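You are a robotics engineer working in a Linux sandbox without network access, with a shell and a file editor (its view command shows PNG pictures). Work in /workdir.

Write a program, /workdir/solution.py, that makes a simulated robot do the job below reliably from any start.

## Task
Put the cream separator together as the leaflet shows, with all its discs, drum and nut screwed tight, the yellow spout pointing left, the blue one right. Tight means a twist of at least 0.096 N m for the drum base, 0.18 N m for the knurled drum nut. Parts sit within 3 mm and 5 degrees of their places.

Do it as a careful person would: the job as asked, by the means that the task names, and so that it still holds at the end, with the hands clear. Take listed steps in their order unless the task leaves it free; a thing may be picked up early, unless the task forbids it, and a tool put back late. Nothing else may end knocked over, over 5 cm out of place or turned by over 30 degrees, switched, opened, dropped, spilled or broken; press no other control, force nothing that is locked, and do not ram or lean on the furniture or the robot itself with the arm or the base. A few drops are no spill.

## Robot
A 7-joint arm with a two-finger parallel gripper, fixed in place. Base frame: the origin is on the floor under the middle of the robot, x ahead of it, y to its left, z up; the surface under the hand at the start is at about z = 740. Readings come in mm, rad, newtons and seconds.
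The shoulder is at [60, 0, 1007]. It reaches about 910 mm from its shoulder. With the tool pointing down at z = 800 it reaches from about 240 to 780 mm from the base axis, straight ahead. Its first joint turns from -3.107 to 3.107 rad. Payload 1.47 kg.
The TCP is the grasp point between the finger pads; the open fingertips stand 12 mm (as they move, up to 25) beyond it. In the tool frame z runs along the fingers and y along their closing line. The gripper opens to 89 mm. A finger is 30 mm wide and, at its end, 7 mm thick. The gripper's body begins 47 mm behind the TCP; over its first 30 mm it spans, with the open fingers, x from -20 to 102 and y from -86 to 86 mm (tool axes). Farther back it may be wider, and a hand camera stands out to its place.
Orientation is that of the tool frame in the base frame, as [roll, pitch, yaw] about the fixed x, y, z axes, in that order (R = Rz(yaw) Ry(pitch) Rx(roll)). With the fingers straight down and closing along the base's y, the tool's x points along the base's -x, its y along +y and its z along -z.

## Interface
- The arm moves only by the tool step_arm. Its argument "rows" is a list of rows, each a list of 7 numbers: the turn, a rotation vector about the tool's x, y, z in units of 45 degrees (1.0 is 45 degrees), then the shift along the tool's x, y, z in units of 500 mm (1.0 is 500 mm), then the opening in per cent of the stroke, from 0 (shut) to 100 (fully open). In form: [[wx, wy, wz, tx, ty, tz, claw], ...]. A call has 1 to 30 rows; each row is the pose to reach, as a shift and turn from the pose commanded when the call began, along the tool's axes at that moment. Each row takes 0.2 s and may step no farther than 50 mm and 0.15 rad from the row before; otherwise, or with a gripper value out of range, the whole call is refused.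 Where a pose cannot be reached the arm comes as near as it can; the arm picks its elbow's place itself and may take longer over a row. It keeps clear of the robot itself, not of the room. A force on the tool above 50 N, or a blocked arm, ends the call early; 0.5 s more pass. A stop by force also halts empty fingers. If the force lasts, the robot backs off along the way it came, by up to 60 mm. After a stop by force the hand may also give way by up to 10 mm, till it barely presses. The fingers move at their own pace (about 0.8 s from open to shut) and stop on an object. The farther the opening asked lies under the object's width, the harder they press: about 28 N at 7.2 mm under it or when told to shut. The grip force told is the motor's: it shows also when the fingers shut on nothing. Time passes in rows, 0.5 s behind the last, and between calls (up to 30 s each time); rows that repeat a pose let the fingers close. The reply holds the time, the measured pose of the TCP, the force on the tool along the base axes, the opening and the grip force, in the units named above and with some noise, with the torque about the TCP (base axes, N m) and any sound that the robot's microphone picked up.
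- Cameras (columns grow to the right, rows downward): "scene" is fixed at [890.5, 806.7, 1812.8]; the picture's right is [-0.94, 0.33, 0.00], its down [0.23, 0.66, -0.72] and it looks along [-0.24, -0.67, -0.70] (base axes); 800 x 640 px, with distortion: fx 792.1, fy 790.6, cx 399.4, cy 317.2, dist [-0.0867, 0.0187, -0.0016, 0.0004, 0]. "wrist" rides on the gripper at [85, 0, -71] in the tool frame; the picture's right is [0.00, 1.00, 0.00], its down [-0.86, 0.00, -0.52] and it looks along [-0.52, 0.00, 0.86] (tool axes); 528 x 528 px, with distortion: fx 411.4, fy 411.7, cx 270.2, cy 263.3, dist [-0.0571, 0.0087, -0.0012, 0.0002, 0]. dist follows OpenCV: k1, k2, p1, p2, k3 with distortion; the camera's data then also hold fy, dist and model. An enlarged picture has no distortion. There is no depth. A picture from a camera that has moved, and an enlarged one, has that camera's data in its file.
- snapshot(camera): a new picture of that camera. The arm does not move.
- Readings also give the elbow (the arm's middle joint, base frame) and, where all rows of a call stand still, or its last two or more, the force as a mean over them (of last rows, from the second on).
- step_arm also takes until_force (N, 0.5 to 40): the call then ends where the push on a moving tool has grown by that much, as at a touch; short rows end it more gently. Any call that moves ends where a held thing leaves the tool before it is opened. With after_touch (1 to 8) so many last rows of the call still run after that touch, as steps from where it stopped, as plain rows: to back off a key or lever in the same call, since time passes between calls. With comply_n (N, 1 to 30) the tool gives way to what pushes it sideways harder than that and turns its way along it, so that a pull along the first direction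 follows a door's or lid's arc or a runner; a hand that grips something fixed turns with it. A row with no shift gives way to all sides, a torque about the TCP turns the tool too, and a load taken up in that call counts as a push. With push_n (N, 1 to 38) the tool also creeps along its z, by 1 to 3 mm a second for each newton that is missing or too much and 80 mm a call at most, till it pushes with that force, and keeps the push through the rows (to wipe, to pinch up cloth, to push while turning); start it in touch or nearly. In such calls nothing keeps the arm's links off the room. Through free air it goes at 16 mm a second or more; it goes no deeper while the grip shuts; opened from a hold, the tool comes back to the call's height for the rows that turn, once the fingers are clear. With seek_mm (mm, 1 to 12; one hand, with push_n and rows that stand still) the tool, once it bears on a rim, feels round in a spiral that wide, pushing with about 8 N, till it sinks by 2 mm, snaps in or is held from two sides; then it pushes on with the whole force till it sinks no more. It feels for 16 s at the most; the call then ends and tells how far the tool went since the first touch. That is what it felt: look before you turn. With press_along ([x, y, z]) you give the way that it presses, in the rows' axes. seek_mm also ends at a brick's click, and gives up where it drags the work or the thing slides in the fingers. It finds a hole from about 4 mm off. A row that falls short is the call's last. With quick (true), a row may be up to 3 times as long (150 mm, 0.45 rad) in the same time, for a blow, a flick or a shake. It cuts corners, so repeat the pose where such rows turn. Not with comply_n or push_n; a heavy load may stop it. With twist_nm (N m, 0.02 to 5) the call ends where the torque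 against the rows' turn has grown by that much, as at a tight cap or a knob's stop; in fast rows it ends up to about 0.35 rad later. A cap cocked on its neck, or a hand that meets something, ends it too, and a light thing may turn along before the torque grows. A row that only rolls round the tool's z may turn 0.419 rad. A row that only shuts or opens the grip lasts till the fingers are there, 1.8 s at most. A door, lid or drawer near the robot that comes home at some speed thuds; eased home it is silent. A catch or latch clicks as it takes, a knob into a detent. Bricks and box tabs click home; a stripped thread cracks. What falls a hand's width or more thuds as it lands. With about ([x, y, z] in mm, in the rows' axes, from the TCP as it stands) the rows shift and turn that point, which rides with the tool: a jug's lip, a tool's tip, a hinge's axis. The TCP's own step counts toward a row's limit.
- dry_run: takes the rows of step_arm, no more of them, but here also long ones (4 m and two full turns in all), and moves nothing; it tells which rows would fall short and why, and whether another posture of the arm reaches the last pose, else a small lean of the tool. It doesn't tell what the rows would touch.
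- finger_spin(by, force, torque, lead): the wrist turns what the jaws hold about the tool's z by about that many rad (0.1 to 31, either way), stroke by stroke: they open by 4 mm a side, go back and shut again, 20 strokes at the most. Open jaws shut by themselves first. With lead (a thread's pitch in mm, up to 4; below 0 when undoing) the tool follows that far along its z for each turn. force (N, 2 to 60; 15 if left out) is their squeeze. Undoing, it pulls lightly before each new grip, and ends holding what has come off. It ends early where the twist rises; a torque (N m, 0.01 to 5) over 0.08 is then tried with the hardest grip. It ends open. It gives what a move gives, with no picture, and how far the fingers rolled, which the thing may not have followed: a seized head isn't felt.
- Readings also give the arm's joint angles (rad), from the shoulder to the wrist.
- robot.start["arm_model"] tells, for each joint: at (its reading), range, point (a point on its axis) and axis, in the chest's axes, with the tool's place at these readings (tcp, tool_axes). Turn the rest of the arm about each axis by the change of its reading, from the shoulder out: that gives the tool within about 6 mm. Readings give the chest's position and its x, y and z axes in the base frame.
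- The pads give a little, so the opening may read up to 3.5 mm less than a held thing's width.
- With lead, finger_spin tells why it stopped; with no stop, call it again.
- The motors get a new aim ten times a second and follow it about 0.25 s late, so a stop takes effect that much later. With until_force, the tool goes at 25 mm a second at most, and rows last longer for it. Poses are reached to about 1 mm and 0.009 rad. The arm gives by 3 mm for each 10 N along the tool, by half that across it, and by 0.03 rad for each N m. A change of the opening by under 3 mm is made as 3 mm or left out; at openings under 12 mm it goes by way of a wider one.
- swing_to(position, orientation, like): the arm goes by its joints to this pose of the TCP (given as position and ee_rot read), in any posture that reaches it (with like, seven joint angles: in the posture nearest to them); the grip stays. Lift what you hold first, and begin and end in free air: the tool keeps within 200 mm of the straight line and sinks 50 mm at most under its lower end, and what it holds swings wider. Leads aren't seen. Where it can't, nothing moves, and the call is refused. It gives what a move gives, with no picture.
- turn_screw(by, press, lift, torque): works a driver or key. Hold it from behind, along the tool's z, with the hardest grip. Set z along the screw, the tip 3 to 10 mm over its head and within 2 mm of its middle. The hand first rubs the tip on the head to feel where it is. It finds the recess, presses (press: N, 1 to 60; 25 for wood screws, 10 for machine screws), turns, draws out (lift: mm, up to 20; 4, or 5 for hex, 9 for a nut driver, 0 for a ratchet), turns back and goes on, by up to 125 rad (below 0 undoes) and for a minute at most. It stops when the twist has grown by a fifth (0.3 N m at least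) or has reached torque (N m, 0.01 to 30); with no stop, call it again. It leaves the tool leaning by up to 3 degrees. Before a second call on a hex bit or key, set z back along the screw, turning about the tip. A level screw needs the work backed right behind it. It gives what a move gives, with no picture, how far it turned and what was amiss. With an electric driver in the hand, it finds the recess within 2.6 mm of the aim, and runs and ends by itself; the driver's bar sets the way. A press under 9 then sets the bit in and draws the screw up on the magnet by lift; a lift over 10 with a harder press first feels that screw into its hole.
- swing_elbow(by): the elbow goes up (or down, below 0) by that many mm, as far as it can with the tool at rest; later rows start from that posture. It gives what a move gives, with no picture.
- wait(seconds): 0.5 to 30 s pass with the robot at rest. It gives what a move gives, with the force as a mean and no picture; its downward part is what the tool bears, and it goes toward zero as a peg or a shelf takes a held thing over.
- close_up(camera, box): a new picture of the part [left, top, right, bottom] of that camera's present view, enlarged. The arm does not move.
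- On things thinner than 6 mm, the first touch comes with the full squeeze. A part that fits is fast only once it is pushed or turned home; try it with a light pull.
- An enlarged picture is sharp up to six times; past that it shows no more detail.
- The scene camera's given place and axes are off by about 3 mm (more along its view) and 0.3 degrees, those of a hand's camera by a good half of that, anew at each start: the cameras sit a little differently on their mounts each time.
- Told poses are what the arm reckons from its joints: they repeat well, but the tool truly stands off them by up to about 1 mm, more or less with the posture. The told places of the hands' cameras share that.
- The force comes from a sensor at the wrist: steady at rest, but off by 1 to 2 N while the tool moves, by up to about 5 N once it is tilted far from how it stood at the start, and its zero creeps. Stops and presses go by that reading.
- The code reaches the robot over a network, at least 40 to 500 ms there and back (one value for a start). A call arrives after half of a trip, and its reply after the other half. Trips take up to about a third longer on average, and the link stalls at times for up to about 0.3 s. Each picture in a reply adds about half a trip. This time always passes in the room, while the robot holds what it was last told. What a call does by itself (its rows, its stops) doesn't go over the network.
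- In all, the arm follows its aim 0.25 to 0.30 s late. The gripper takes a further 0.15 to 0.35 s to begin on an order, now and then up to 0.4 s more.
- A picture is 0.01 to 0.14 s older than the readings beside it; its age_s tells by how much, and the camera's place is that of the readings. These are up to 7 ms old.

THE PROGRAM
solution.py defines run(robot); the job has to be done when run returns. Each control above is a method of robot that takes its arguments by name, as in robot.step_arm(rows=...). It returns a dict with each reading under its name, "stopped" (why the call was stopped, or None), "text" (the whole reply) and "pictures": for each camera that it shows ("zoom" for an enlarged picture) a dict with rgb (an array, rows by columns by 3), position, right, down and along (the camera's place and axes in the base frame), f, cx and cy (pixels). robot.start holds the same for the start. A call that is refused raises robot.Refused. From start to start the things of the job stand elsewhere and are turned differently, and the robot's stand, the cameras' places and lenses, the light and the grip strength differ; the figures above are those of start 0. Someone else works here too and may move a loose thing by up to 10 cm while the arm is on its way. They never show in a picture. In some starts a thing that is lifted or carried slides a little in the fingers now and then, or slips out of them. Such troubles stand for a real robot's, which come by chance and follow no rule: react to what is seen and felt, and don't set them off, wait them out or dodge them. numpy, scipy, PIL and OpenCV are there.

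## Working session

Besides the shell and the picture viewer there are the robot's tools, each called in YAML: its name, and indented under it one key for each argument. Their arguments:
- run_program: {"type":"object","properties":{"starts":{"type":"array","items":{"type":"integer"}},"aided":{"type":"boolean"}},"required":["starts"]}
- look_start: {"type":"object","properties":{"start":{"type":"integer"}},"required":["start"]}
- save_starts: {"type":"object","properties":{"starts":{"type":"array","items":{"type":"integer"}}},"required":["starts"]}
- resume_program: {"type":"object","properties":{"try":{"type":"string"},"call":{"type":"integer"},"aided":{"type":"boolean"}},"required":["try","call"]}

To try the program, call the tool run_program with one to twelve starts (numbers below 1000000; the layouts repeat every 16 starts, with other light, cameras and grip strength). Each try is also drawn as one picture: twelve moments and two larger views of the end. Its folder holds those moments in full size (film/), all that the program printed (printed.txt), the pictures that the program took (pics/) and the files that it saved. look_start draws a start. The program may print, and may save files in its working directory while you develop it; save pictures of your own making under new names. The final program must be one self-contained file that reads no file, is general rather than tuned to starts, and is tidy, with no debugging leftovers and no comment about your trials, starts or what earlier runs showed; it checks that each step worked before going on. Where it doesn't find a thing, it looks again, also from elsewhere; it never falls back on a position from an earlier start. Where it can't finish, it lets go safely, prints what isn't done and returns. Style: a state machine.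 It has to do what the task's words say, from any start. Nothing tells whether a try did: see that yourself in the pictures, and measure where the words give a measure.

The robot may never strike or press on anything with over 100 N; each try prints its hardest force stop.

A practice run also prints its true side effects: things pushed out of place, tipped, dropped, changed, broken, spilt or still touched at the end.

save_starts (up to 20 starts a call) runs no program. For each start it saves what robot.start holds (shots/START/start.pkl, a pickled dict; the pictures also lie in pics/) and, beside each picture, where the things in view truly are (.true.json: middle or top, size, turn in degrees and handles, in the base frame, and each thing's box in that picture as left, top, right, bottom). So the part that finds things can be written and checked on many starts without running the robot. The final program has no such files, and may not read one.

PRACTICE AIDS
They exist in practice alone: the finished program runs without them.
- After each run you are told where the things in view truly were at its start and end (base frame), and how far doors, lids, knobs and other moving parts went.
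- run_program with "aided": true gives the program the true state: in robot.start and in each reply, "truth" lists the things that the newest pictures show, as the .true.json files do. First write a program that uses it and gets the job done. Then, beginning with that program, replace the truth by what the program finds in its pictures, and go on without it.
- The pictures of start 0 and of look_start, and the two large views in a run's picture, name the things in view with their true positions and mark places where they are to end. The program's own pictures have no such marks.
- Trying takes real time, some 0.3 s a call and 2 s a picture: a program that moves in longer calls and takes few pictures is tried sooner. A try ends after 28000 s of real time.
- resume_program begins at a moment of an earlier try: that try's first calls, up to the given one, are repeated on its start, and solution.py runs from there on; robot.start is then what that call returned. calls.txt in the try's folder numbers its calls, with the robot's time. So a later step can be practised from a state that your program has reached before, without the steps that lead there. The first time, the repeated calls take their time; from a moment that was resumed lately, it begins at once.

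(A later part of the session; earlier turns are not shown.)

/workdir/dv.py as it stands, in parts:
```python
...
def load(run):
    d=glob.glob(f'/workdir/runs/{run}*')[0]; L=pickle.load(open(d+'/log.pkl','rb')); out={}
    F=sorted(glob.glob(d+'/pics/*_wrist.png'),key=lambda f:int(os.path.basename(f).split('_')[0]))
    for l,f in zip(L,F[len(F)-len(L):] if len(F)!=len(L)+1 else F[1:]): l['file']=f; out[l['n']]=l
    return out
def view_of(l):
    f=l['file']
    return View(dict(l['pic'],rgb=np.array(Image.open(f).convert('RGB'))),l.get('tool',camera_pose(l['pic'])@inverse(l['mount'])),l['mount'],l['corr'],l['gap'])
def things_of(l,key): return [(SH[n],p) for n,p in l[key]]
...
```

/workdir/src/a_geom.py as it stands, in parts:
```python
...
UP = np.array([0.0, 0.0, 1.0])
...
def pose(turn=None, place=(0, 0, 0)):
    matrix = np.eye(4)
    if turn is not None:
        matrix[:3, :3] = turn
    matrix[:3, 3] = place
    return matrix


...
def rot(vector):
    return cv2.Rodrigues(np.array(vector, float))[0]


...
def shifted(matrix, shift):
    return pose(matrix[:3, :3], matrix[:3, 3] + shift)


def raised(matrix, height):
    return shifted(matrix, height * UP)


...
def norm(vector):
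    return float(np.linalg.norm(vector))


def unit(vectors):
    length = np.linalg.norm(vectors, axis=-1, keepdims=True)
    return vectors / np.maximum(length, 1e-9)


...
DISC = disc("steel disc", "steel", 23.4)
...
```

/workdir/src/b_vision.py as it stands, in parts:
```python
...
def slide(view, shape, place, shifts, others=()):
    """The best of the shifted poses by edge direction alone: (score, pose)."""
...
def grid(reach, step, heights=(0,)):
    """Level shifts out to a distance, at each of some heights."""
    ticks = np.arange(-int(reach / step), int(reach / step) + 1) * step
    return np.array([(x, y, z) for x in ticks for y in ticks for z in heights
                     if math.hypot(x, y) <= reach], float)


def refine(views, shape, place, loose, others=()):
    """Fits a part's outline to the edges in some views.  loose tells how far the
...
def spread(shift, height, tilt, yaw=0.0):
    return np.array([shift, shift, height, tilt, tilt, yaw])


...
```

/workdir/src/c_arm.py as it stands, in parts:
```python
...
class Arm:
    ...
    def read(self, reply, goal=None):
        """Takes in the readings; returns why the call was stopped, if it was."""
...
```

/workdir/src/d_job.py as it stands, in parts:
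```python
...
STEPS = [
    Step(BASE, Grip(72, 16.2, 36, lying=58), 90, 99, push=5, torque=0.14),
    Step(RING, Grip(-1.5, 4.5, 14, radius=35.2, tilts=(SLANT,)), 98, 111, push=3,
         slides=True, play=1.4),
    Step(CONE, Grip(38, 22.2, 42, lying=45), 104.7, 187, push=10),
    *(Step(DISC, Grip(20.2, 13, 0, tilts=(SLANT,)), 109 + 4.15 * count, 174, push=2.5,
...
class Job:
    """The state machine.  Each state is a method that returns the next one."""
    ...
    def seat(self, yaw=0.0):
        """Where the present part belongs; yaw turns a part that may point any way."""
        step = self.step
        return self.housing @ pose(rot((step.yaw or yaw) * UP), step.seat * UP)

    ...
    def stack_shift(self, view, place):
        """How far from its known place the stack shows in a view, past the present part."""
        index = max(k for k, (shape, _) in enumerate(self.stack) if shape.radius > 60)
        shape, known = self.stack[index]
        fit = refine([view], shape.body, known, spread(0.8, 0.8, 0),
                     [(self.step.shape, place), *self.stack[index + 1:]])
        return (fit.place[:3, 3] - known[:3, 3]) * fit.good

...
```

```bash
cd /workdir && cat src/c_arm.py
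```

```text
# ---------------------------------------------------------------- the arm

SHOULDER = np.array([60.0, 0.0, 1007.0])
TABLE = 740.0
BALL = unit(box_points([((-1, -1, -1), (1, 1, 0))], 0.4))


class Setback(Exception):
    """A step did not work and has to be tried again."""


def tool_pose(readings):
    return pose(Rotation.from_euler("xyz", readings["ee_rot"]).as_matrix(), readings["position"])


def azimuth(point):
    return heading(point - SHOULDER)


def around(radius, way, height):
    """A point at a radius and azimuth from the first joint."""
    return SHOULDER * [1, 1, 0] + radius * level(way) + height * UP


def bearing(tool):
    """A tool pose as radius, azimuth, height, swivel from that azimuth, and tilt vector."""
    way, yaw = azimuth(tool[:3, 3]), heading(tool[:3, 1]) + math.pi / 2
    return np.r_[norm(tool[:2, 3] - SHOULDER[:2]), way, tool[2, 3], wrap(yaw - way),
                 rotvec(downward(yaw).T @ tool[:3, :3])]


def from_bearing(values):
    return pose(downward(values[1] + values[3]) @ rot(values[4:]), around(*values[:3]))


def headroom(tool):
    """How far the tool can rise before the arm is stretched out."""
    lifts = np.arange(-300, 600, 5.0)
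    behind = tool[:3, 3] - 247 * tool[:3, 2] - SHOULDER + lifts[:, None] * UP
    along = behind @ tool[:3, 2]
    across = np.linalg.norm(np.cross(behind, tool[:3, 2]), axis=1)
    return lifts[np.hypot(along, across - 76) < 638].max(initial=lifts[0])


def paced(leg, stride):
    """Poses along a leg, a row apart, that start and stop gently."""
    steps = [inverse(one) @ other for one, other in zip(leg, leg[1:])]
    effort = np.cumsum([0] + [max(norm(step[:3, 3]) / stride, norm(rotvec(step[:3, :3])) / 0.13,
                                  1e-6) for step in steps])
    if effort[-1] < 0.15:
        return [leg[-1]]
    counts = np.arange(1, int(effort[-1]) + 4)
    speeds = np.minimum(3, np.minimum(counts, counts[::-1]))
    marks = np.interp(np.cumsum(speeds) / speeds.sum() * effort[-1], effort, range(len(leg)))
    indices = np.minimum(marks.astype(int), len(steps) - 1)
    return [between(leg[index], leg[index + 1], mark - index)
            for index, mark in zip(indices, marks)]


class Linkage:
    """The arm's joints: what they reach, and where the links then are."""

    def __init__(self, start):
        model = start["arm_model"]
        self.angles = np.array(model["at"])
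        self.low, self.high = np.array(model["range"]).T
        self.points = np.array(model["point"]) + start["chest position"]
        self.axes = unit(np.array(model["axis"]))
        self.tool = tool_pose(start)

    def forward(self, joints):
        """The tool's pose, and a point and the direction of each joint's axis."""
        frame, points, axes = pose(), [], []
        for point, axis, angle in zip(self.points, self.axes, joints - self.angles):
            points.append(apply(frame, point))
            axes.append(frame[:3, :3] @ axis)
            turn = rot(axis * angle)
            frame = frame @ pose(turn, point - turn @ point)
        return frame @ self.tool, np.array(points), np.array(axes)

    def solve(self, tool, joints=None):
        """Joint angles for a pose with the elbow up, and whether they reach it."""
        if joints is None:
            _, way, _, swivel = bearing(tool)[:4]
            joints = np.array([way, 0.2, 0, 1.6, 0, 1.3, -swivel])
        ease = np.array([1, 1, 0.2, 1, 1, 1, 1])
        for _ in range(25):
            reached, points, axes = self.forward(joints)
            error = np.r_[(tool[:3, 3] - reached[:3, 3]) / 300,
                          rotvec(tool[:3, :3] @ reached[:3, :3].T)]
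            if norm(error) < 0.004:
                return joints, True
            rates = np.vstack([np.cross(axes, reached[:3, 3] - points).T / 300, axes.T]) * ease
            step = rates.T @ np.linalg.solve(rates @ rates.T + 1e-3 * np.eye(6), error) * ease
            joints = np.clip(joints + step * min(1, 0.4 / np.abs(step).max()), self.low, self.high)
        return joints, False

    def links(self, joints):
        """Points on the underside of the wrist and forearm."""
        tool, points, _ = self.forward(joints)
        elbow, wrist = points[3], points[5]
        balls = [(apply(tool, [0, 0, -250]), 50), (wrist, 68),
                 *((middle, 55) for middle in np.linspace(wrist, elbow, 6)[1:4])]
        return np.vstack([middle + radius * BALL for middle, radius in balls])


class Arm:
    """Moves the tool through poses, works the fingers and takes pictures.

    tool: the measured pose, which scatters about the commanded one.
    goal: the pose last asked for, or where the tool was stopped.
    aim: the best guess at the commanded pose, from which the rows count.
    """

    def __init__(self, robot):
        self.robot = robot
        self.linkage = Linkage(robot.start)
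        self.read(robot.start)
        self.opening = self.gap
        self.mount = inverse(self.tool) @ camera_pose(robot.start["pictures"]["wrist"])
        self.correction = pose()

    def read(self, reply, goal=None):
        """Takes in the readings; returns why the call was stopped, if it was."""
        self.tool = tool_pose(reply)
        self.joints = np.array(reply["joint angles"])
        self.gap = reply["finger_gap"]
        if goal is None or reply["stopped"] or differ(goal, self.tool, 2.0, 0.02):
            self.goal, self.aim, self.readings = self.tool, self.tool, 1
        else:
            self.readings = min(self.readings + 1, 6)
            self.goal, self.aim = goal, between(goal, self.tool, 1 / self.readings)
        return reply["stopped"] or ""

    def look(self):
        reply = self.robot.snapshot(camera="wrist")
        self.tool, self.gap = tool_pose(reply), reply["finger_gap"]
        return View(reply["pictures"]["wrist"], self.tool, self.mount, self.correction, self.gap)

    def rows(self, poses):
        rows, turn = [], np.zeros(3)
        for target in poses:
            step = inverse(self.aim) @ target
            least = rotvec(step[:3, :3])
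            turn = min((least, least - 2 * math.pi * unit(least)),
                       key=lambda option: norm(option - turn))
            rows.append([*turn / (math.pi / 4), *step[:3, 3] / 500,
                         min(100, 100 * self.opening / STROKE)])
        return np.array(rows).tolist()

    def step(self, poses, **options):
        """One call through some poses; tells whether it ended at a touch."""
        reply = self.robot.step_arm(rows=self.rows(poses), **options)
        stopped = self.read(reply, None if "comply_n" in options else poses[-1])
        touched = "until_force" in options and "force" in stopped
        if stopped and not touched:
            raise Setback(stopped)
        return touched

    def reaches(self, legs):
        """Whether the arm can follow some legs from where it is."""
        poses = [target for leg in legs for target in leg[1:]]
        ends = np.cumsum([len(leg) - 1 for leg in legs]) - 1
        picks = np.union1d(np.linspace(0, ends[-1], 30 - len(ends)).astype(int), ends)
        try:
            reply = self.robot.dry_run(rows=self.rows([poses[pick] for pick in picks]))
        except self.robot.Refused:
            return False
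        return not reply.get("would fall short")

    def follow(self, legs, stride=42.0):
        """Runs along legs, each a list of poses, and comes to rest."""
        poses = [target for leg in legs for target in paced(leg, stride)]
        poses += poses[-1:]
        while poses:
            count = 1
            while count < min(30, len(poses)) and not differ(self.aim, poses[count], math.inf, 2.4):
                count += 1
            self.step(poses[:count])
            if differ(self.tool, poses[count - 1], 20.0, 0.1):
                raise Setback("the arm fell short of its aim")
            poses = poses[count:]
            if poses:
                poses[:1] = paced([self.aim, poses[0]], stride)

    def move(self, target, stride=42.0):
        self.follow([[self.aim, target]], stride)

    def settle(self, target):
        """Goes to a pose nearby, as closely as the arm can."""
        for _ in range(2):
            self.move(target, 20.0)
            if not differ(self.tool, target, 0.9, 0.009):
                return

    def rise(self, height, stride=20.0):
        """Goes straight up, as far as the arm reaches."""
        self.move(raised(self.goal, np.clip(headroom(self.goal), 0, height)), stride)

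    def lower(self, height, force, stride=5.0, **options):
        """Lowers the tool to a height, unless it touches first; tells whether it did."""
        drop = self.goal[2, 3] - height
        count = int(np.clip(drop / stride + 1, 1, 30))
        return self.step([raised(self.goal, -drop * (row + 1) / count) for row in range(count)],
                         until_force=force, **options)

    def grip(self, opening):
        self.opening = opening
        self.step([self.aim] * 3)

    def spin(self, **options):
        """Turns what is between the fingers; tells whether the twist was reached."""
        stopped = self.read(self.robot.finger_spin(**options))
        self.opening = self.gap
        return "torque asked" in stopped

    def swing(self, tool):
        """Goes to a pose in free air by the joints, elbow up; tells whether it could."""
        try:
            self.read(self.robot.swing_to(
                position=tool[:3, 3].tolist(), like=self.linkage.solve(tool)[0].tolist(),
                orientation=Rotation.from_matrix(tool[:3, :3]).as_euler("xyz").tolist()))
        except self.robot.Refused:
            return False
        return True

    @property
    def wound_up(self):
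        return abs(self.joints[2]) > 1.1 or abs(self.joints[4]) > 2.2 or self.joints[5] < 0.1


# ---------------------------------------------------------------- keeping clear

def tool_points(gap):
    """Points on the hand and its fingers, in the tool frame."""
    return np.vstack([HAND_POINTS, box_points(finger_boxes(gap), 6.0)])


def arch(heights):
    """The lowest line over some heights that sags nowhere."""
    heights = np.array(heights)
    for _ in range(len(heights) ** 2):
        heights[1:-1] = np.maximum(heights[1:-1], (heights[:-2] + heights[2:]) / 2)
    return heights


class Room:
    """What stands on the table, as maps of heights grown by several margins."""

    CELL, HALF = 2.5, 1100.0
    CROWDING = {26: 0.0, 16: 0.5, 9: 1.5, 4: 4.0, 1: 9.0}

    def __init__(self, linkage, things, backdrop=None):
        """backdrop: a pose beyond which, along its x, the leaflet and the wall may rise."""
        self.linkage = linkage
        ticks = np.arange(-self.HALF, self.HALF, self.CELL, dtype=np.float32)
        heights = np.zeros((len(ticks), len(ticks)), np.float32)
        if backdrop is not None:
            heights += np.maximum(0, 1.5 * np.add.outer(
                *((ticks - backdrop[k, 3]) * backdrop[k, 0] for k in (0, 1))))
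        for shape, place in things:
            points = apply(place, shape.cloud)
            np.maximum.at(heights, self.cells(points), points[:, 2] - TABLE)
        self.maps = {}
        for margin in self.CROWDING:
            size = 2 * round(margin / self.CELL) + 1
            grown = cv2.dilate(heights, cv2.getStructuringElement(cv2.MORPH_ELLIPSE, (size, size)))
            self.maps[margin] = np.where(grown > 0, TABLE + grown + 0.7 * margin, -np.inf)

    def cells(self, points):
        inside = np.clip(points[:, :2] + self.HALF, 0, 2 * self.HALF - self.CELL)
        return tuple((inside / self.CELL).round().astype(int).T)

    def lift(self, points, margin):
        """How far some points must rise to clear everything by a margin."""
        return float((self.maps[margin][self.cells(points)] - points[:, 2]).max())

    def strain(self, tool, carried):
        """How awkward a pose is for the arm and the points that the tool carries."""
        swivel = abs(bearing(tool)[3])
        if headroom(tool) < 30 or swivel > 2.75:
            return math.inf
        joints, reached = self.linkage.solve(tool)
        links = self.linkage.links(joints)
        lowest = min(links[:, 2].min(), apply(tool, HAND_POINTS)[:, 2].min())
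        if not reached or joints[5] < 0.3 or lowest < TABLE + 12:
            return math.inf
        points = np.vstack([apply(tool, carried), links])
        crowding = min((cost for margin, cost in self.CROWDING.items()
                        if self.lift(points, margin) <= 0), default=math.inf)
        elbow, twist, bend, roll = joints[3:]
        return (crowding + 0.2 * (abs(twist) + abs(roll) + swivel) + 6 * max(0, abs(roll) - 2.5)
                + 5 * max(0, 0.55 - bend) + 5 * max(0, elbow - 2.6) + 3 * max(0, 1.0 - elbow))

    def routes(self, start, goal, carried, may_tilt=True):
        """Ways to a goal, each as legs that go up, over everything and down."""
        first, last = bearing(start), bearing(goal)
        drawn_in = [np.r_[min(end[0], 540), end[1:]] for end in (first, last)]
        upright = [np.r_[end[:4], 0.2 * end[4:]] for end in drawn_in]
        for stops in ([], drawn_in, upright) if may_tilt else ([], drawn_in):
            track, gone = [first], [0.0]
            for one, other in zip([first, *stops], [*stops, last]):
                change = np.abs(other - one)
                length = max(math.hypot(change[0], change[1] * max(one[0], other[0])),
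                             200 * (change[3] + norm(change[4:])))
                count = int(length / 25) + 2
                track += list(np.linspace(one, other, count)[1:])
                gone += list(np.linspace(0, length, count)[1:] + gone[-1])
            gone = np.array(gone)
            floors = TABLE + np.minimum(145, 1.5 * np.minimum(gone, gone[-1] - gone))
            poses = self.overhead([from_bearing(values) for values in track], floors, carried)
            if poses:
                yield [[start, poses[0]], poses, [poses[-1], goal]]

    def overhead(self, poses, floors, carried):
        """The poses raised till they clear things and floors, as far as the arm reaches.
        None if that is not far enough, or if the wrist would pass through its dead centre."""
        joints, wanted, needed = None, [], []
        for tool, floor in zip(poses, floors):
            joints = self.linkage.solve(tool, joints)[0]
            points = np.vstack([apply(tool, carried), self.linkage.links(joints)])
            lowest = points[:, 2].min()
            wanted.append(max(0, self.lift(points, 26), floor - lowest))
            needed.append(max(self.lift(points, 9), TABLE - lowest))
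        heights = np.array([tool[2, 3] for tool in poses])
        lifts = np.minimum(arch(heights + wanted) - heights, [headroom(tool) for tool in poses])
        if (lifts < needed).any():
            return None
        poses, joints, bends = [raised(tool, lift) for tool, lift in zip(poses, lifts)], None, []
        for tool in poses:
            joints = self.linkage.solve(tool, joints)[0]
            bends.append(joints[5])
        return poses if min(bends) >= min(0.35, bends[0] - 0.1, bends[-1] - 0.1) else None
```

```bash
cd /workdir && cat src/a_geom.py
```

```text
"""Puts a cream separator together.

The hand camera finds the parts and measures each one on the table, in the
fingers and on the stack by fitting its outline to the picture.  A state
machine takes the parts in the leaflet's order and checks every step.
Lengths are in mm, angles in rad, and a pose is a 4 x 4 matrix.
"""
import itertools
import math
from collections import Counter

import cv2
import numpy as np
from scipy.optimize import least_squares
from scipy.spatial.transform import Rotation

UP = np.array([0.0, 0.0, 1.0])


# ---------------------------------------------------------------- poses

def pose(turn=None, place=(0, 0, 0)):
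    matrix = np.eye(4)
    if turn is not None:
        matrix[:3, :3] = turn
    matrix[:3, 3] = place
    return matrix


def inverse(matrix):
    turn = matrix[:3, :3].T
    return pose(turn, -turn @ matrix[:3, 3])


def apply(matrix, points):
    return np.asarray(points, float) @ matrix[:3, :3].T + matrix[:3, 3]


def rot(vector):
    return cv2.Rodrigues(np.array(vector, float))[0]


def rotvec(turn):
    return Rotation.from_matrix(turn).as_rotvec()


def shifted(matrix, shift):
    return pose(matrix[:3, :3], matrix[:3, 3] + shift)


def raised(matrix, height):
    return shifted(matrix, height * UP)


def turned(matrix, vector, about):
    """The pose after a turn, given in base axes, about a point."""
    turn = rot(vector)
    return pose(turn @ matrix[:3, :3], about + turn @ (matrix[:3, 3] - about))


def between(one, other, share):
    """The pose a share of the way from one pose to another."""
    step = inverse(one) @ other
    return one @ pose(rot(share * rotvec(step[:3, :3])), share * step[:3, 3])


def differ(one, other, distance, angle):
    """Whether two poses are more than a distance or an angle apart."""
    step = inverse(one) @ other
    return norm(step[:3, 3]) > distance or norm(rotvec(step[:3, :3])) > angle


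def level(angle):
    return np.array([math.cos(angle), math.sin(angle), 0.0])


def heading(vector):
    return math.atan2(vector[1], vector[0])


def wrap(angle):
    return (angle + math.pi) % (2 * math.pi) - math.pi


def norm(vector):
    return float(np.linalg.norm(vector))


def unit(vectors):
    length = np.linalg.norm(vectors, axis=-1, keepdims=True)
    return vectors / np.maximum(length, 1e-9)


def lean(matrix):
    """How far a pose's z axis is from upright."""
    return math.acos(np.clip(matrix[2, 2], -1, 1))


def righting(matrix):
    """The shortest turn that stands a pose's z axis upright."""
    return unit(np.cross(matrix[:3, 2], UP)) * lean(matrix)


def apart(one, other):
    """The level distance between two poses."""
    return norm(one[:2, 3] - other[:2, 3])


def downward(yaw, tilt=0.0):
    """Tool axes: fingers down, camera toward yaw, fingers tilted that way."""
    return rot(yaw * UP) @ np.diag([1.0, -1.0, -1.0]) @ rot([0, tilt, 0])


# ---------------------------------------------------------------- the gripper

STROKE = 89.0
FINGER_HALF_WIDTH = 15.0


def finger_reach(gap):
    """How far the fingertips stand beyond the TCP at an opening."""
    return math.sqrt(55.0 ** 2 - (gap / 2 - 9) ** 2) - 29.1


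def finger_boxes(gap):
    """The fingers and their links as boxes (low, high) in the tool frame."""
    tip, half = finger_reach(gap), gap / 2
    right = [((-15, half, tip - 42), (15, half + 7, tip)),
             ((-9, half, tip - 46), (9, half + 13, tip - 7)),
             ((-15, half * 0.5, -47), (15, half + 21, tip - 38)),
             ((-8, half, -66), (8, half * 0.75 + 52, tip - 50 - gap * 0.1))]
    left = [((a[0], -b[1], a[2]), (b[0], -a[1], b[2])) for a, b in right]
    return np.array(right + left, float)


HAND_BOXES = np.array([((-26, -50, -100), (26, 50, -47)),
                       ((-37, -50, -165), (37, 50, -100)),
                       ((-55, -18, -124), (-30, 18, -82)),
                       ((74, -13, -101), (107, 13, -66)),
                       ((30, -6, -132), (80, 6, -90)),
                       ((-40, -53, -230), (40, 53, -165))], float)


def box_points(boxes, spacing):
    """Points on the faces of boxes."""
    points = []
    for low, high in boxes:
        ticks = [np.linspace(a, b, int((b - a) / spacing) + 2) for a, b in zip(low, high)]
        block = np.array(list(itertools.product(*ticks)))
        points.append(block[((block == low) | (block == high)).any(1)])
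    return np.vstack(points)


HAND_POINTS = box_points(HAND_BOXES, 15.0)


# ---------------------------------------------------------------- the parts

def ray_spans(origins, rays, low, high):
    """Where rays enter and leave a box, as fractions of their length."""
    rays = np.where(np.abs(rays) < 1e-9, 1e-9, rays)
    one, other = (low - origins) / rays, (high - origins) / rays
    return np.minimum(one, other).max(-1), np.maximum(one, other).min(-1)


class Solid:
    """A turned shape.  Its section runs anticlockwise through (r, z) points;
    a third number marks a corner that shows as a sharp circle."""

    CELL = 0.5

    def __init__(self, section, colour, place=None):
        self.section = np.array([point[:2] for point in section], float)
        self.circles = [point[:2] for point in section if len(point) > 2]
        self.colour = colour
        self.place = pose() if place is None else place
        self.radius, self.top = self.section.max(0)
        size = (int(self.top / self.CELL) + 8, int(self.radius / self.CELL) + 8)
        filled = np.zeros(size, np.uint8)
        corners = (self.section / self.CELL + [0, 3]) * 8
        cv2.fillPoly(filled, [corners.round().astype(np.int32)], 1, shift=3)
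        self.core = cv2.erode(filled, np.ones((3, 3), np.uint8)) > 0

    def sides(self):
        """The faces as (one end, other end, outward normal) in (r, z)."""
        for one, other in zip(self.section, np.roll(self.section, -1, 0)):
            if one[0] > 0 or other[0] > 0:
                along = unit(other - one)
                yield one, other, np.array([along[1], -along[0]])

    def outline(self, eye, spacing):
        """Points and tangents of the lines that show from a viewpoint."""
        points, tangents = [], []
        for radius, height in self.circles:
            count = int(np.clip(2 * math.pi * radius / spacing, 16, 90))
            angle = np.arange(count) * 2 * math.pi / count
            cos, sin = np.cos(angle), np.sin(angle)
            points.append(np.c_[radius * cos, radius * sin, 0 * cos + height])
            tangents.append(np.c_[-sin, cos, 0 * cos])
        distance = max(norm(eye[:2]), 1e-6)
        for one, other, normal in self.sides():
            length = norm(other - one)
            if normal[0] < 0.2 or length < 6:
                continue
            cosine = (normal @ one - normal[1] * eye[2]) / (normal[0] * distance)
            if abs(cosine) > 0.98:
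                continue
            share = np.linspace(0.1, 0.9, int(length / spacing) + 2)[:, None]
            for sign in (1, -1):
                out = level(heading(eye) + sign * math.acos(cosine))
                start, end = (out * r + UP * z for r, z in (one, other))
                points.append(start + share * (end - start))
                tangents.append(0 * share + unit(end - start))
        return np.vstack(points), np.vstack(tangents)

    def surface(self, spacing):
        """Points all over the surface, with their outward normals."""
        points, normals = [], []
        for one, other, normal in self.sides():
            rings = int(norm(other - one) / spacing + 0.8)
            for ring in range(rings):
                radius, height = one + (other - one) * (ring + 0.5) / rings
                count = max(6, int(2 * math.pi * radius / spacing))
                angle = np.arange(count) * 2 * math.pi / count
                out = np.c_[np.cos(angle), np.sin(angle), 0 * angle]
                points.append(out * radius + UP * height)
                normals.append(out * normal[0] + UP * normal[1])
        return np.vstack(points), np.vstack(normals)

    def hides(self, points, eye):
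        """Which points, in this shape's frame, it hides from a viewpoint."""
        rays = eye - points
        high = np.array([self.radius, self.radius, self.top])
        enter, leave = ray_spans(points, rays, high * [-1, -1, 0], high)
        enter = np.maximum(enter, 1.2 / np.linalg.norm(rays, axis=1))
        hidden = enter < np.minimum(leave, 1)
        share = np.linspace(enter[hidden], leave[hidden], 56).T[..., None]
        walk = points[hidden, None] + share * rays[hidden, None]
        column = np.hypot(walk[..., 0], walk[..., 1]) / self.CELL + 0.5
        row = walk[..., 2] / self.CELL + 3.5
        column = np.minimum(column.astype(int), self.core.shape[1] - 1)
        row = np.clip(row.astype(int), 0, self.core.shape[0] - 1)
        hidden[hidden] = self.core[row, column].any(1)
        return hidden


class Shape:
    """A part: solids and straight edges, with z up from its underside.

    marks: level rings (inner r, outer r, z, colour) that give it away from above.
    foot: the points of a plate or holder that stands on the table with it.
    stand: the height of its underside over the table, and by how much that and
    its tilt may differ.
    rolls: the two circles (r, z) that bear it when it lies on its side.
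    """

    def __init__(self, name, solids, marks, lines=(), foot=None, stand=(0, 0.5, 0.003),
                 rolls=None):
        self.name, self.solids, self.marks = name, solids, marks
        self.lines, self.stand, self.rolls = lines, stand, rolls
        self.radius, self.top = solids[0].radius, solids[0].top
        self.keyed = len(solids) > 1 or len(lines) > 0
        self.body = Shape(name, solids[:1], marks) if self.keyed else self
        self.hull, self.cloud = (
            np.vstack([apply(solid.place, solid.surface(spacing)[0]) for solid in solids])
            for spacing in (max(5.0, self.radius / 5), 2.0))
        if foot is not None:
            self.cloud = np.vstack([self.cloud, foot])

    def lying(self, middle, yaw):
        """Its pose on its side, about a point of the table, the top toward yaw."""
        (low_r, low_z), (high_r, high_z) = self.rolls
        droop = math.atan2(low_r - high_r, high_z - low_z)
        height = low_r * math.cos(droop) + low_z * math.sin(droop)
        return pose(rot(yaw * UP) @ rot([0, math.pi / 2 + droop, 0]),
                    middle + height * UP - 0.3 * self.top * level(yaw))


def slab(half, height):
    return box_points([((-half, -half, height - 1), (half, half, height))], 2.0)


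def spout(name, colour, top, collar, collar_top, collar_foot):
    pan = Solid([(collar_foot - 3.6, 2), (58, 0), (62, 0), (62, 6), (66.2, 6),
                 (66.2, top, 1), (62.2, top, 1), (62.2, 12), (collar_foot, 8),
                 (collar, collar_top, 1), (collar - 3.8, collar_top, 1)], colour)
    pipe = Solid([(0, 0), (9, 0), (9, 79, 1), (0, 79)], colour,
                 pose(rot([0, 1.712, 0]), (66, 0, 22.4)))
    return Shape(name, [pan, pipe], [(42, 66, top - 8, colour), (70, 76, top, "table")])


def disc(name, colour, top):
    section = [(27.9, 0), (30.8, 0, 1), (14.45, 23.4), (14.45, top, 1), (11.25, top, 1),
               (11.25, 23.4)]
    if top == 23.4:
        del section[5], section[2]
    shade = "bright" if colour == "steel" else colour
    return Shape(name, [Solid(section, colour)],
                 [(0, 9, top, "dark"), (12, 15, top, shade), (16, 28, 11, colour)])


PLATE_EDGES = [apply(pose(rot(k * math.pi / 2 * UP)), [(84, -75, 8), (84, 75, 8)])
               for k in range(4)]

HOUSING = Shape(
    "housing",
    [Solid([(0, 8), (72.6, 8), (66.7, 80), (66.7, 111.4, 1), (62.4, 111.4, 1), (62.4, 79),
            (11, 79), (11, 90), (5, 90), (5, 101.3), (3.9, 102.4, 1), (0, 102.4)], "steel")],
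    [(62, 67, 111.4, "bright"), (20, 55, 85, "steel"), (78, 96, 8, "red")],
    lines=PLATE_EDGES, foot=slab(84, 12.5))
BASE = Shape(
    "drum base",
    [Solid([(0, 0), (38, 0, 1), (38, 8, 1), (32.5, 8), (32.5, 13.2, 1), (30.7, 14.7, 1),
            (8.1, 14.7), (8.1, 87.4, 1), (7.8, 98.6), (6.4, 100.2, 1), (0, 100.2)], "steel")],
    [(10, 30, 14.7, "bright"), (0, 6, 100, "bright"), (42, 48, 0, "table")],
    rolls=((38, 8), (7.8, 98.6)))
RING = Shape(
    "rubber ring",
    [Solid([(32.7, 0, 1), (37.5, 0, 1), (37.5, 4, 1), (32.7, 4, 1)], "red")],
    [(33.5, 37.5, 9, "red"), (42, 47, 9, "table")],
    stand=(6, 6, 0.15))
CONE = Shape(
    "disc cone",
    [Solid([(8.3, 0), (30.8, 0, 1), (14.4, 23.4), (11.1, 23.4), (11.1, 64), (9.9, 65.5, 1),
            (8.3, 65.5)], "dark")],
    [(0, 29, 4, "dark"), (0, 9, 60, "dark"), (35, 41, 0, "table")],
    rolls=((30.8, 0), (11.1, 64)))
DISC = disc("steel disc", "steel", 23.4)
BRASS = disc("brass disc", "gold", 35.3)
COVER = Shape(
    "drum cover",
    [Solid([(34.5, 0), (37.4, 0, 1), (37.4, 38.6, 1), (20.3, 62.2), (20.3, 76.2, 1),
            (8.3, 76.2, 1), (8.3, 73), (17, 73), (17, 61), (34.5, 37)], "steel")],
    [(0, 6, 76, "dark"), (10, 19, 76, "bright"), (22, 36, 50, "steel")])
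NUT = Shape(
    "drum nut",
    [Solid([(8, 0), (16.4, 0, 1), (16.4, 12.7, 1), (8, 12.7, 1)], "gold")],
    [(0, 6, 12.7, "dark"), (9, 15, 12.7, "gold"), (21, 27, 0, "table")])
BLUE = spout("blue spout", "blue", 48.5, 43.9, 36.6, 43.9)
YELLOW = spout("yellow spout", "gold", 40.6, 27.4, 30.8, 35)
CHAMBER = Shape(
    "float chamber",
    [Solid([(58, 0), (62, 0), (62, 6), (66.2, 6), (66.2, 9.8, 1), (58, 9.8), (58, 17.8, 1),
            (37.4, 17.8), (37.4, 53.5, 1), (33.5, 53.5, 1), (33.5, 17.8), (3.5, 17.8),
            (3.5, 14), (58, 14)], "steel")],
    [(39, 65, 15, "bright"), (0, 37, 40, "steel"), (71, 78, 0, "table")])
FLOAT = Shape(
    "float",
    [Solid([(0, 0), (24.8, 0), (28, 3, 1), (28, 9.2, 1), (24.8, 12), (6.6, 12), (6.6, 27),
            (5.4, 28, 1), (0, 28)], "red")],
    [(0, 26, 12, "red"), (32, 38, 0, "table")])
BOWL = Shape(
    "bowl",
    [Solid([(10.3, 0), (32.5, 0), (33, 6.5), (91, 46), (100.6, 102.3, 1), (96, 102.3, 1),
            (87, 48), (31, 11), (13.4, 11), (13.4, 31, 1), (10.3, 31, 1)], "steel")],
    [(96, 101, 102.3, "bright"), (30, 85, 50, "steel"), (106, 114, 102.3, "table")])
TAP = Shape(
    "milk tap",
    [Solid([(0, 0), (8.7, 0), (8.7, 21), (5, 23), (5, 96.5), (11, 98.5), (11, 116.5, 1),
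            (8.3, 119.2, 1), (0, 119.2)], "dark")],
    [(0, 9, 122, "dark"), (0, 4, 70, "dark"), (13, 23, 24.5, "gold")],
    foot=slab(30, 19), stand=(5.4, 1, 0.03), rolls=((8.7, 0), (11, 98.5)))
```

```bash
cd /workdir && cat dev.py dv.py t17.py t18.py t19.py l.sh ed.py sv.py
```

```text
# ---- DEV SPY
import pickle, time, functools
np.set_printoptions(precision=1, suppress=True, linewidth=200)
_out = open('out.txt', 'w'); _log = []; _S = dict(clock=0, n=0, truth=None, job=None)
_TN = {'rubber ring':'rubber ring','disc cone':'disc cone','steel disc':'separator disc','brass disc':'brass disc','drum cover':'drum cover','blue spout':'milk spout','yellow spout':'cream spout','float chamber':'float chamber','float':'float','bowl':'separator bowl','milk tap':'milk tap','drum base':'drum base','drum nut':'knurled drum nut'}
def say(*a): print('%5.0f' % _S['clock'], *a, file=_out, flush=True)
class _Spy:
    def __init__(s, r): s.r = r; s.start = r.start; s.Refused = r.Refused
    def __getattr__(s, name):
        f = getattr(s.r, name)
        def g(**kw):
            _S['n'] += 1
            r = f(**kw)
            _S['clock'] = r.get('clock', _S['clock'])
            if name == 'snapshot':
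                _S['truth'] = r.get('truth'); _S['pic'] = r['pictures'].get('wrist')
            if name == 'dry_run' and r.get('would fall short'): say('   dry', r['would fall short'][:110])
            if name == 'finger_spin': say('   spin', r['position'], r.get('fingers rolled'), r['stopped'], r['finger_gap'])
            if name == 'swing_to': say('   swing', r['joint angles'])
            if 'sound' in r.get('text', ''): say('   SOUND', [l for l in r['text'].split('\n') if 'sound' in l])
            if name == 'step_arm' and any('out of reach' in k for k in r): say('   OUT OF REACH', r['joint angles'])
            if 'contact_force' in r: _S['F'] = np.array(r['contact_force'])
            return r
        return g
def _wrap(cls, name, after):
    f = getattr(cls, name)
    @functools.wraps(f)
    def g(self, *a, **k):
        r = f(self, *a, **k); after(self, r, a, k); return r
    setattr(cls, name, g)
def _looked(arm, view, a, k):
    j = _S['job']; view.number = _S['n']
    _log.append(dict(n=_S['n'], pic={x: y for x, y in _S['pic'].items() if x != 'rgb'}, gap=arm.gap, tool=arm.tool, mount=arm.mount, corr=arm.correction, state=_S.get('state'), step=len(STEPS) - len(j.steps), place=j.place, hold=j.hold, held=j.held, truth=_S['truth'], q=arm.joints,
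                     stack=[(s.name, p) for s, p in j.stack], loose=[(s.name, p) for s, p in j.loose]))
    pickle.dump(_log, open('log.pkl', 'wb'))
_wrap(Arm, 'look', _looked)
def _lowered(arm, touched, a, k):
    j = _S['job']
    z = (arm.tool @ inverse(j.hold))[2, 3] - j.housing[2, 3] if j.hold is not None else arm.tool[2, 3]
    say('   lower', 'TOUCH' if touched else 'free', 'z %.1f' % z, 'F', _S['F'])
_wrap(Arm, 'lower', _lowered)
_res = open('res.txt', 'w')
def _stepped(arm, r, a, k):
    m = a[0][-1]; print(_S['n'], len(a[0]), list(k), np.round(arm.tool[:3, 3] - m[:3, 3], 2).tolist(), np.round(1000 * rotvec(arm.tool[:3, :3] @ m[:3, :3].T)).tolist(), file=_res, flush=True)
_wrap(Arm, 'step', _stepped)
_wrap(Arm, 'grip', lambda arm, r, a, k: say('   grip', a, arm.gap))
_wrap(Job, 'stack_shift', lambda j, r, a, k: say('   stack shift', r))
def _planned(j, hold, a, k):
    b = bearing(j.place @ hold); say('   plan r %.0f swivel %.2f tilt %.2f' % (b[0], b[3], b[5]))
_wrap(Job, 'plan', _planned)
_wrap(Job, 'take_stock', lambda j, r, a, k: say('   stock', len(j.loose), 'of', len(j.steps)))
_refine = refine
def refine(views, shape, place, loose, others=()):
    fit = _refine(views, shape, place, loose, others)
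    if _S.get('state') in ('search', 'survey') or (_S.get('state') == 'calibrate' and shape is not HOUSING): return fit
    j = _S['job']; t = ''
    ref = place
    if _S['state'] == 'check': ref = j.seat()
    elif j.held and shape is j.step.shape: ref = views[0].tool @ inverse(j.hold)
    elif shape is j.step.shape and j.place is not None: ref = j.place
    T = [x for x in _S['truth'] or [] if x['name'] == _TN.get(shape.name)]
    if T and not shape.keyed:
        c = apply(fit.place, shape.top / 2 * UP); x = min(T, key=lambda x: norm(np.array(x['centre']) - c)); t = 'true %s tilt %s' % (np.array(x['centre']) - c, x['tilt'])
    say('   fit #%d %s%s s%.2f v%.2f d%s lean %.1f rot %.1f' % (views[0].number, shape.name.split()[-1], '*' * (len(views) - 1), fit.support, fit.shown, fit.place[:3, 3] - ref[:3, 3], math.degrees(lean(fit.place)), math.degrees(norm(rotvec(fit.place[:3, :3] @ ref[:3, :3].T)))), t)
    return fit
_calibrate = calibrate
def calibrate(fits, h):
    c, p = _calibrate(fits, h); say('   calib rim %.1f' % h, c[:3, 3], rotvec(c[:3, :3]) * 1000, 'housing', p[:3, 3], 'yaw %.1f' % math.degrees(heading(p[:3, 0]))); return c, p
def _state(name):
    f = getattr(Job, name)
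    @functools.wraps(f)
    def g(self):
        _S['state'] = name
        if name == 'choose' and len(STEPS) - len(self.steps) >= STOP_AT: return None
        say(name.upper(), self.step.shape.name, '#%d' % _S['n'], 'q', self.arm.joints if name in ('choose', 'recover') else '')
        try: return f(self)
        except Exception as e:
            say('!!', type(e).__name__, e); raise
    setattr(Job, name, g)
for _n in STATES.split(): _state(_n)
def run(robot):
    j = _S['job'] = Job(_Spy(robot)); j.run(); say('END')
import pickle,glob,os,sys,time
for f in sorted(glob.glob('/workdir/src/[a-z]_*.py')): exec(compile(open(f).read(),f,'exec'))
np.set_printoptions(precision=2,suppress=True,linewidth=170)
MOUNT=pose(np.c_[[0,1,0],[-0.856,0,-0.517],[-0.517,0,0.856]],[85,0,-70.5])
def mount_of(l): return inverse(pose(l['R'],l['p']))@camera_pose(l['pic'])
def draw(view,things,others=(),scale=1,base=None):
    im=view.image[:,:,::-1].astype('u1') if base is None else base
    im=cv2.resize(im,None,fx=scale,fy=scale,interpolation=cv2.INTER_CUBIC)
    for sh,pl in things:
        _,px,n,_=view.outline(sh,pl,others)
        if len(px)==0: continue
        o,s=view.edge_offsets(px,n,2.0)
        for p,a,b in zip(px,o,s):
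            cv2.circle(im,tuple((((p+.5)*scale-.5)*8).astype(int)),8,(0,255,0) if b*ramp(abs(a),1.8,.9)>.4 else (255,0,255),-1,cv2.LINE_AA,3)
    return im
def tile(ims,cols,path='v/a.png'):
    h=max(i.shape[0] for i in ims); w=max(i.shape[1] for i in ims); out=np.zeros((h*((len(ims)+cols-1)//cols),w*cols,3),'u1')
    for k,i in enumerate(ims): out[k//cols*h:k//cols*h+i.shape[0],k%cols*w:k%cols*w+i.shape[1]]=i
    cv2.imwrite(path,out)
NAMES={'rubber ring':RING,'disc cone':CONE,'separator disc':DISC,'brass disc':BRASS,'drum cover':COVER,'milk spout':BLUE,'cream spout':YELLOW,'float chamber':CHAMBER,'float':FLOAT,'separator bowl':BOWL,'milk tap':TAP,'drum base':BASE,'knurled drum nut':NUT}
def true_xy(t):
    c=np.array(t['centre'][:2],float)
    if 'spout' in t['name']: c-=40*level(np.radians(t['yaw']))[:2]
    return c
import json
from PIL import Image
SH={s.name:s for s in [HOUSING,*NAMES.values()]}
def load(run):
    d=glob.glob(f'/workdir/runs/{run}*')[0]; L=pickle.load(open(d+'/log.pkl','rb')); out={}
    F=sorted(glob.glob(d+'/pics/*_wrist.png'),key=lambda f:int(os.path.basename(f).split('_')[0]))
    for l,f in zip(L,F[len(F)-len(L):] if len(F)!=len(L)+1 else F[1:]): l['file']=f; out[l['n']]=l
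    return out
def view_of(l):
    f=l['file']
    return View(dict(l['pic'],rgb=np.array(Image.open(f).convert('RGB'))),l.get('tool',camera_pose(l['pic'])@inverse(l['mount'])),l['mount'],l['corr'],l['gap'])
def things_of(l,key): return [(SH[n],p) for n,p in l[key]]
def part_of(l,v):
    st=STEPS[min(l['step'],18)]
    if l['state']=='check': return st.shape,l['stack'][0][1]@pose(rot((st.yaw or 0)*UP),st.seat*UP)
    return st.shape,(v.tool@inverse(l['hold']) if l['held'] else l['place'])
exec(open('dv.py').read())
class Fake:
    class Refused(Exception): pass
    def __init__(s,n): s.start=pickle.load(open(f'shots/{n}/start.pkl','rb'))
    def dry_run(s,rows): return {}
def job_at(run,n):
    L=load(run); l=L[n]; j=Job(Fake(int(run.split('start')[1])%16)); j.stack=things_of(l,'stack'); j.loose=things_of(l,'loose'); j.steps=STEPS[l['step']:]
    j.place,j.hold,j.held=l['place'],l['hold'],l['held']; j.overview=[view_of(dict(x,corr=l['corr'])) for x in list(L.values())[:6]]
    j.arm.mount=l['mount']; v=view_of(l); j.arm.tool=j.arm.aim=j.arm.goal=v.tool; j.arm.joints=l['q']; j.arm.gap=l['gap']; j.take_stock([]); return j,v
# python3 t18.py run ... : replays the check pictures
exec(open('t17.py').read())
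_loc=locate; F=[]
def locate(*a):
    f=_loc(*a); F.append(f); return f
for run in sys.argv[1:]:
    L=load(run)
    for n,l in L.items():
        if l['state']!='check': continue
        j=Job.__new__(Job); j.stack=[(s,p if k==0 else l['stack'][0][1]@pose(rot((STEPS[k-1].yaw or 0)*UP),STEPS[k-1].seat*UP)) for k,(s,p) in enumerate(things_of(l,'stack'))]; j.steps=STEPS[l['step']:]; view=view_of(l); o=[]
        for k in (0,1):
            if not j.steps: break
            F.clear(); done,am=j.sight_seated(view); seat=j.seat(); b=max(F[:-1],key=lambda f:f.support)
            o.append('%s %d%s s%.2f/%.2f/%.2f c%.1f e%.1f'%(j.step.shape.name[-7:],done,'' if am is None else ' AMISS%s'%np.round(am[:3,3]-seat[:3,3]),F[0].support,b.support,F[-1].support,view.colour_match(*F[0].thing,j.stack),apart(F[0].place,shifted(seat,j.stack_shift(view,seat)))))
            j.stack.append((j.step.shape,seat)); j.steps=j.steps[1:]
        print(run[-1],n,'  | '.join(o))
# python3 t19.py N : why does the first plan fail
exec(open('t17.py').read())
n=int(sys.argv[1])
L=pickle.load(open(f'runs/017_start{n}/log.pkl','rb')); M=mount_of(L[0])
j=Job(Fake(n)); j.overview=[View(l['pic'],camera_pose(l['pic'])@inverse(M),M,pose(),l['gap']) for l in L]
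place=detect(j.overview,{HOUSING:1},740,[])[0][1]; way=azimuth(place[:3,3]); yaw=way+wrap(4*(heading(place[:3,0])-way))/4
j.stack=[(HOUSING,pose(rot(yaw*UP),place[:3,3]))]; j.take_stock(j.overview)
j.arm.tool=j.arm.aim=j.lookout(400,way); j.arm.joints=np.ones(7); j.choose(); j.arm.opening=j.step.grip.opening
shape,grip=j.step.shape,j.step.grip; room,full=j.room(),j.room((shape,j.place)); carried=j.carried()
for cost,hold in grip.lying_holds(j.place):
    tool=j.place@hold; c=j.grasp_cost(room,hold,carried); o=[np.round(bearing(tool),2),round(cost+c,1)]
    if c<99:
        hover,over=j.hover(tool),j.over(tool)
        o+=[any(full.routes(j.arm.aim,hover,carried)),any(full.routes(hover,over,carried))]
        S=list(j.stands(room,hold)); o+=[[(np.round(bearing(s@hold)[[0,3,5]],1).tolist(),any(room.routes(raised(tool,30),raised(s@hold,30),j.carried(hold),False))) for s in S[::3]]]
    print(*o)
for cost,hold in grip.lying_holds(j.place):
    tool=j.place@hold; q,ok=j.arm.linkage.solve(tool); links=j.arm.linkage.links(q)
    P=apply(tool,carried); bad=P[room.maps[4][room.cells(P)]>P[:,2]]
    print(ok,q,links[:,2].min().round(),room.lift(links,4),room.lift(P,4),apply(inverse(tool),bad[:1]))
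print([(s.name,p[:2,3].round()) for s,p in j.others if apart(p,j.place)<220], j.place[:3,3], j.place[:3,2])
v=j.overview[3]; im=draw(v,[(shape,j.place)]+j.others,(),1.5); cv2.imwrite('v/a.png',im)
#!/bin/sh
# sh l.sh RUN FROM TO  (times in s)
awk -v a=${2:-0} -v b=${3:-99999} '$1>=a && $1<=b' runs/$1*/out.txt | grep -v "CHOOSE\|WEIGH_UP\|^ *[0-9]* TAKE" | sed 's/  */ /g; s/ q $//; s/\[ /[/g; s/the twist at.*for/TIGHT/' | awk '{k=$0; sub(/^ ?[0-9]+ /,"",k); if (k!=p) print; p=k}' | cut -c1-${4:-130}
import sys
def sub(path, *pairs):
    s=open(path).read()
    for a,b in zip(pairs[::2],pairs[1::2]):
        assert s.count(a)==1,(s.count(a),a[:80])
        s=s.replace(a,b)
    open(path,'w').write(s)
def swap(path, start, end, new):
    s=open(path).read(); assert s.count(start)==1,(s.count(start),start); i=s.index(start); j=s.index(end,i+len(start)) if end else len(s)
    open(path,'w').write(s[:i]+new+s[j:])
G,V,A,J='src/a_geom.py','src/b_vision.py','src/c_arm.py','src/d_job.py'
# python3 sv.py cols scale crop run:n,n,n run:n ...
exec(open('/workdir/dv.py').read())
cols,scale,crop=int(sys.argv[1]),float(sys.argv[2]),int(sys.argv[3]); ims=[]
for a in sys.argv[4:]:
    r,ns=a.split(':'); L=load(r)
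    for n in ns.split(','):
        l=L[int(n)]; v=view_of(l); t=part_of(l,v)
        im=draw(v,[t] if t[1] is not None and not os.environ.get('RAW') else [],things_of(l,'stack') if not l['held'] else (),scale)
        if crop and t[1] is not None:
            c=np.clip(v.project(apply(t[1],t[0].top/2*UP)),crop/2,528-crop/2)*scale; h=int(crop*scale/2); x,y=c.astype(int); im=im[y-h:y+h,x-h:x+h].copy()
        cv2.putText(im,'%s %s %s'%(r,n,l['state']),(4,14),0,.5,(0,255,255),1); ims.append(im)
tile(ims,cols)
```

```bash
cd /workdir && ls runs | tail -12 && cat > t22.py <<'E'
# disc counts: support at each count with the lateral place held
exec(open('t17.py').read())
for run in sys.argv[1:]:
    L=load(run)
    for n,l in L.items():
        if l['state']!='check' or not 3<=l['step']<=9: continue
        j=Job.__new__(Job); j.stack=[(s,p if k==0 else l['stack'][0][1]@pose(rot((STEPS[k-1].yaw or 0)*UP),STEPS[k-1].seat*UP)) for k,(s,p) in enumerate(things_of(l,'stack'))]; j.steps=STEPS[l['step']:]; view=view_of(l)
        sh=j.stack_shift(view,j.seat()); seat=shifted(j.seat(),sh)
        st=[t for t in j.stack if t[0] is not DISC]
        o=[]
        for k in (-2,-1,0,1,2):
            f=refine([view],DISC,raised(seat,4.15*k),spread(0.25,0.3,0.004),st); o.append('%.2f'%f.support)
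        zs=np.arange(-10,14,0.5); sc=[slide(view,DISC,raised(seat,z),grid(0,1),st)[0] for z in zs]
        d=unit(view.eye-seat[:3,3])
        tz=[round(t['centre'][2],1) for t in l['truth'] if t['name']=='separator disc' and norm(np.array(t['centre'][:2])-seat[:2,3])<20]
        print(run[-1],n,'disc',l['step']-3,*o,'best z',zs[np.argmax(sc)],'%.2f'%max(sc),'ang %.0f'%math.degrees(math.acos(d[2])),'sh',sh,'true',np.round((max(tz)-11.7-seat[2,3]),1) if tz else None)
E
python3 t22.py 021_start5 021_start0 021_start1
```

```text
018_start1
018_start5
018_start9
019_start0
019_start1
019_start6
019_start9
020_start0
021_start0
021_start1
021_start3
021_start5
5 158 disc 0 0.00 0.45 0.91 0.35 0.27 best z 0.5 0.80 ang 37 sh [ 0.16 -0.06 -0.34] true 0.3
5 185 disc 1 0.38 0.43 0.81 0.32 0.26 best z 0.0 0.70 ang 38 sh [ 0.4   0.   -0.24] true 0.1
5 210 disc 2 0.35 0.36 0.80 0.30 0.25 best z 0.0 0.69 ang 38 sh [ 0.37  0.06 -0.11] true 0.8
5 236 disc 3 0.24 0.34 0.80 0.76 0.21 best z 1.0 0.70 ang 39 sh [ 0.21  0.03 -0.17] true 0.7
5 263 disc 4 0.26 0.26 0.84 0.28 0.23 best z 0.0 0.73 ang 39 sh [ 0.18 -0.23  0.15] true 0.2
5 289 disc 5 0.23 0.35 0.81 0.47 0.25 best z 0.0 0.68 ang 39 sh [0.01 0.07 0.08] true 0.2
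5 314 disc 6 0.27 0.33 0.76 0.26 0.24 best z 0.0 0.63 ang 39 sh [ 0.28 -0.02 -0.08] true 0.2
0 245 disc 0 0.00 0.65 0.26 0.12 0.10 best z -5.5 0.68 ang 36 sh [ 0.08 -0.7  -0.24] true 38.4
0 248 disc 0 0.00 0.50 0.35 0.16 0.13 best z -5.5 0.60 ang 36 sh [ 0.28  0.15 -0.38] true 38.5
0 252 disc 0 0.00 0.46 0.40 0.17 0.17 best z -7.0 0.50 ang 36 sh [-0.6  -0.55  0.06] true 38.1
0 280 disc 0 0.00 0.42 0.41 0.83 0.37 best z 3.5 0.70 ang 36 sh [ 0.26 -0.36 -0.28] true 4.4
0 288 disc 0 0.00 0.39 0.44 0.80 0.33 best z 4.0 0.54 ang 36 sh [-0.35 -0.83 -0.25] true 4.4
0 297 disc 0 0.00 0.46 0.43 0.82 0.34 best z 3.5 0.71 ang 36 sh [ 0.53 -0.38 -0.49] true 4.6
0 305 disc 0 0.00 0.39 0.46 0.84 0.37 best z 3.5 0.67 ang 36 sh [ 0.04 -0.45 -0.34] true 4.5
0 313 disc 0 0.00 0.45 0.44 0.80 0.33 best z 4.0 0.60 ang 36 sh [ 0.29  0.25 -0.44] true 4.6
0 321 disc 0 0.00 0.42 0.44 0.84 0.34 best z 3.5 0.67 ang 36 sh [ 0.29 -0.77 -0.28] true 4.4
0 329 disc 0 0.00 0.44 0.46 0.82 0.33 best z 4.5 0.71 ang 36 sh [ 0.39  0.14 -0.66] true 4.8
0 337 disc 0 0.00 0.37 0.45 0.83 0.35 best z 4.0 0.70 ang 36 sh [ 0.12 -0.55 -0.11] true 4.3
0 345 disc 0 0.00 0.44 0.43 0.81 0.33 best z 4.0 0.67 ang 36 sh [ 0.34  0.04 -0.6 ] true 4.8
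1 168 disc 0 0.00 0.52 0.30 0.16 0.11 best z -6.0 0.62 ang 37 sh [-0.01 -0.48  0.24] true 38.7
1 171 disc 0 0.00 0.46 0.35 0.18 0.18 best z -6.0 0.56 ang 36 sh [ 0.31 -0.33  0.01] true 38.9
1 175 disc 0 0.00 0.44 0.43 0.21 0.15 best z -6.0 0.56 ang 37 sh [-0.44 -0.05 -0.02] true 38.9
1 203 disc 0 0.00 0.57 0.26 0.18 0.14 best z -6.0 0.65 ang 37 sh [-0.12 -0.57 -0.02] true 42.9
1 206 disc 0 0.00 0.49 0.38 0.18 0.15 best z -6.0 0.58 ang 36 sh [ 0.41 -0.35 -0.12] true 43.0
1 210 disc 0 0.00 0.43 0.41 0.18 0.15 best z -6.0 0.58 ang 36 sh [-0.7   0.21 -0.01] true 42.9
1 238 disc 0 0.00 0.47 0.42 0.16 0.13 best z -6.0 0.54 ang 36 sh [ 0.39 -0.12  0.09] true 47.8
1 241 disc 0 0.00 0.51 0.27 0.16 0.12 best z -6.5 0.61 ang 36 sh [-0.02 -0.55  0.37] true 47.5
1 244 disc 0 0.00 0.45 0.42 0.16 0.15 best z -6.0 0.54 ang 36 sh [-0.37  0.03  0.19] true 47.7
1 276 disc 0 0.00 0.32 0.36 0.20 0.32 best z 12.5 0.70 ang 36 sh [ 0.33 -0.16  0.06] true 13.9
1 284 disc 0 0.00 0.34 0.36 0.26 0.35 best z 12.5 0.72 ang 36 sh [ 0.21 -0.5   0.2 ] true 13.7
1 292 disc 0 0.00 0.35 0.38 0.27 0.31 best z 12.5 0.62 ang 36 sh [-0.07 -0.47  0.25] true 13.7
1 300 disc 0 0.00 0.37 0.37 0.26 0.33 best z 12.5 0.65 ang 36 sh [ 0.34 -0.55  0.06] true 13.9
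1 308 disc 0 0.00 0.37 0.37 0.22 0.31 best z 12.0 0.58 ang 36 sh [ 0.41 -0.24  0.09] true 13.8
1 316 disc 0 0.00 0.35 0.37 0.24 0.29 best z 12.0 0.60 ang 37 sh [-0.23 -0.43  0.15] true 13.8
1 324 disc 0 0.00 0.37 0.36 0.24 0.31 best z 12.0 0.57 ang 36 sh [ 0.31 -0.45  0.08] true 13.8
1 332 disc 0 0.00 0.35 0.35 0.23 0.30 best z 12.0 0.60 ang 36 sh [-0.06 -0.61  0.19] true 13.7
1 340 disc 0 0.00 0.39 0.38 0.25 0.32 best z 12.0 0.55 ang 36 sh [ 0.57 -0.57  0.14] true 13.8
```

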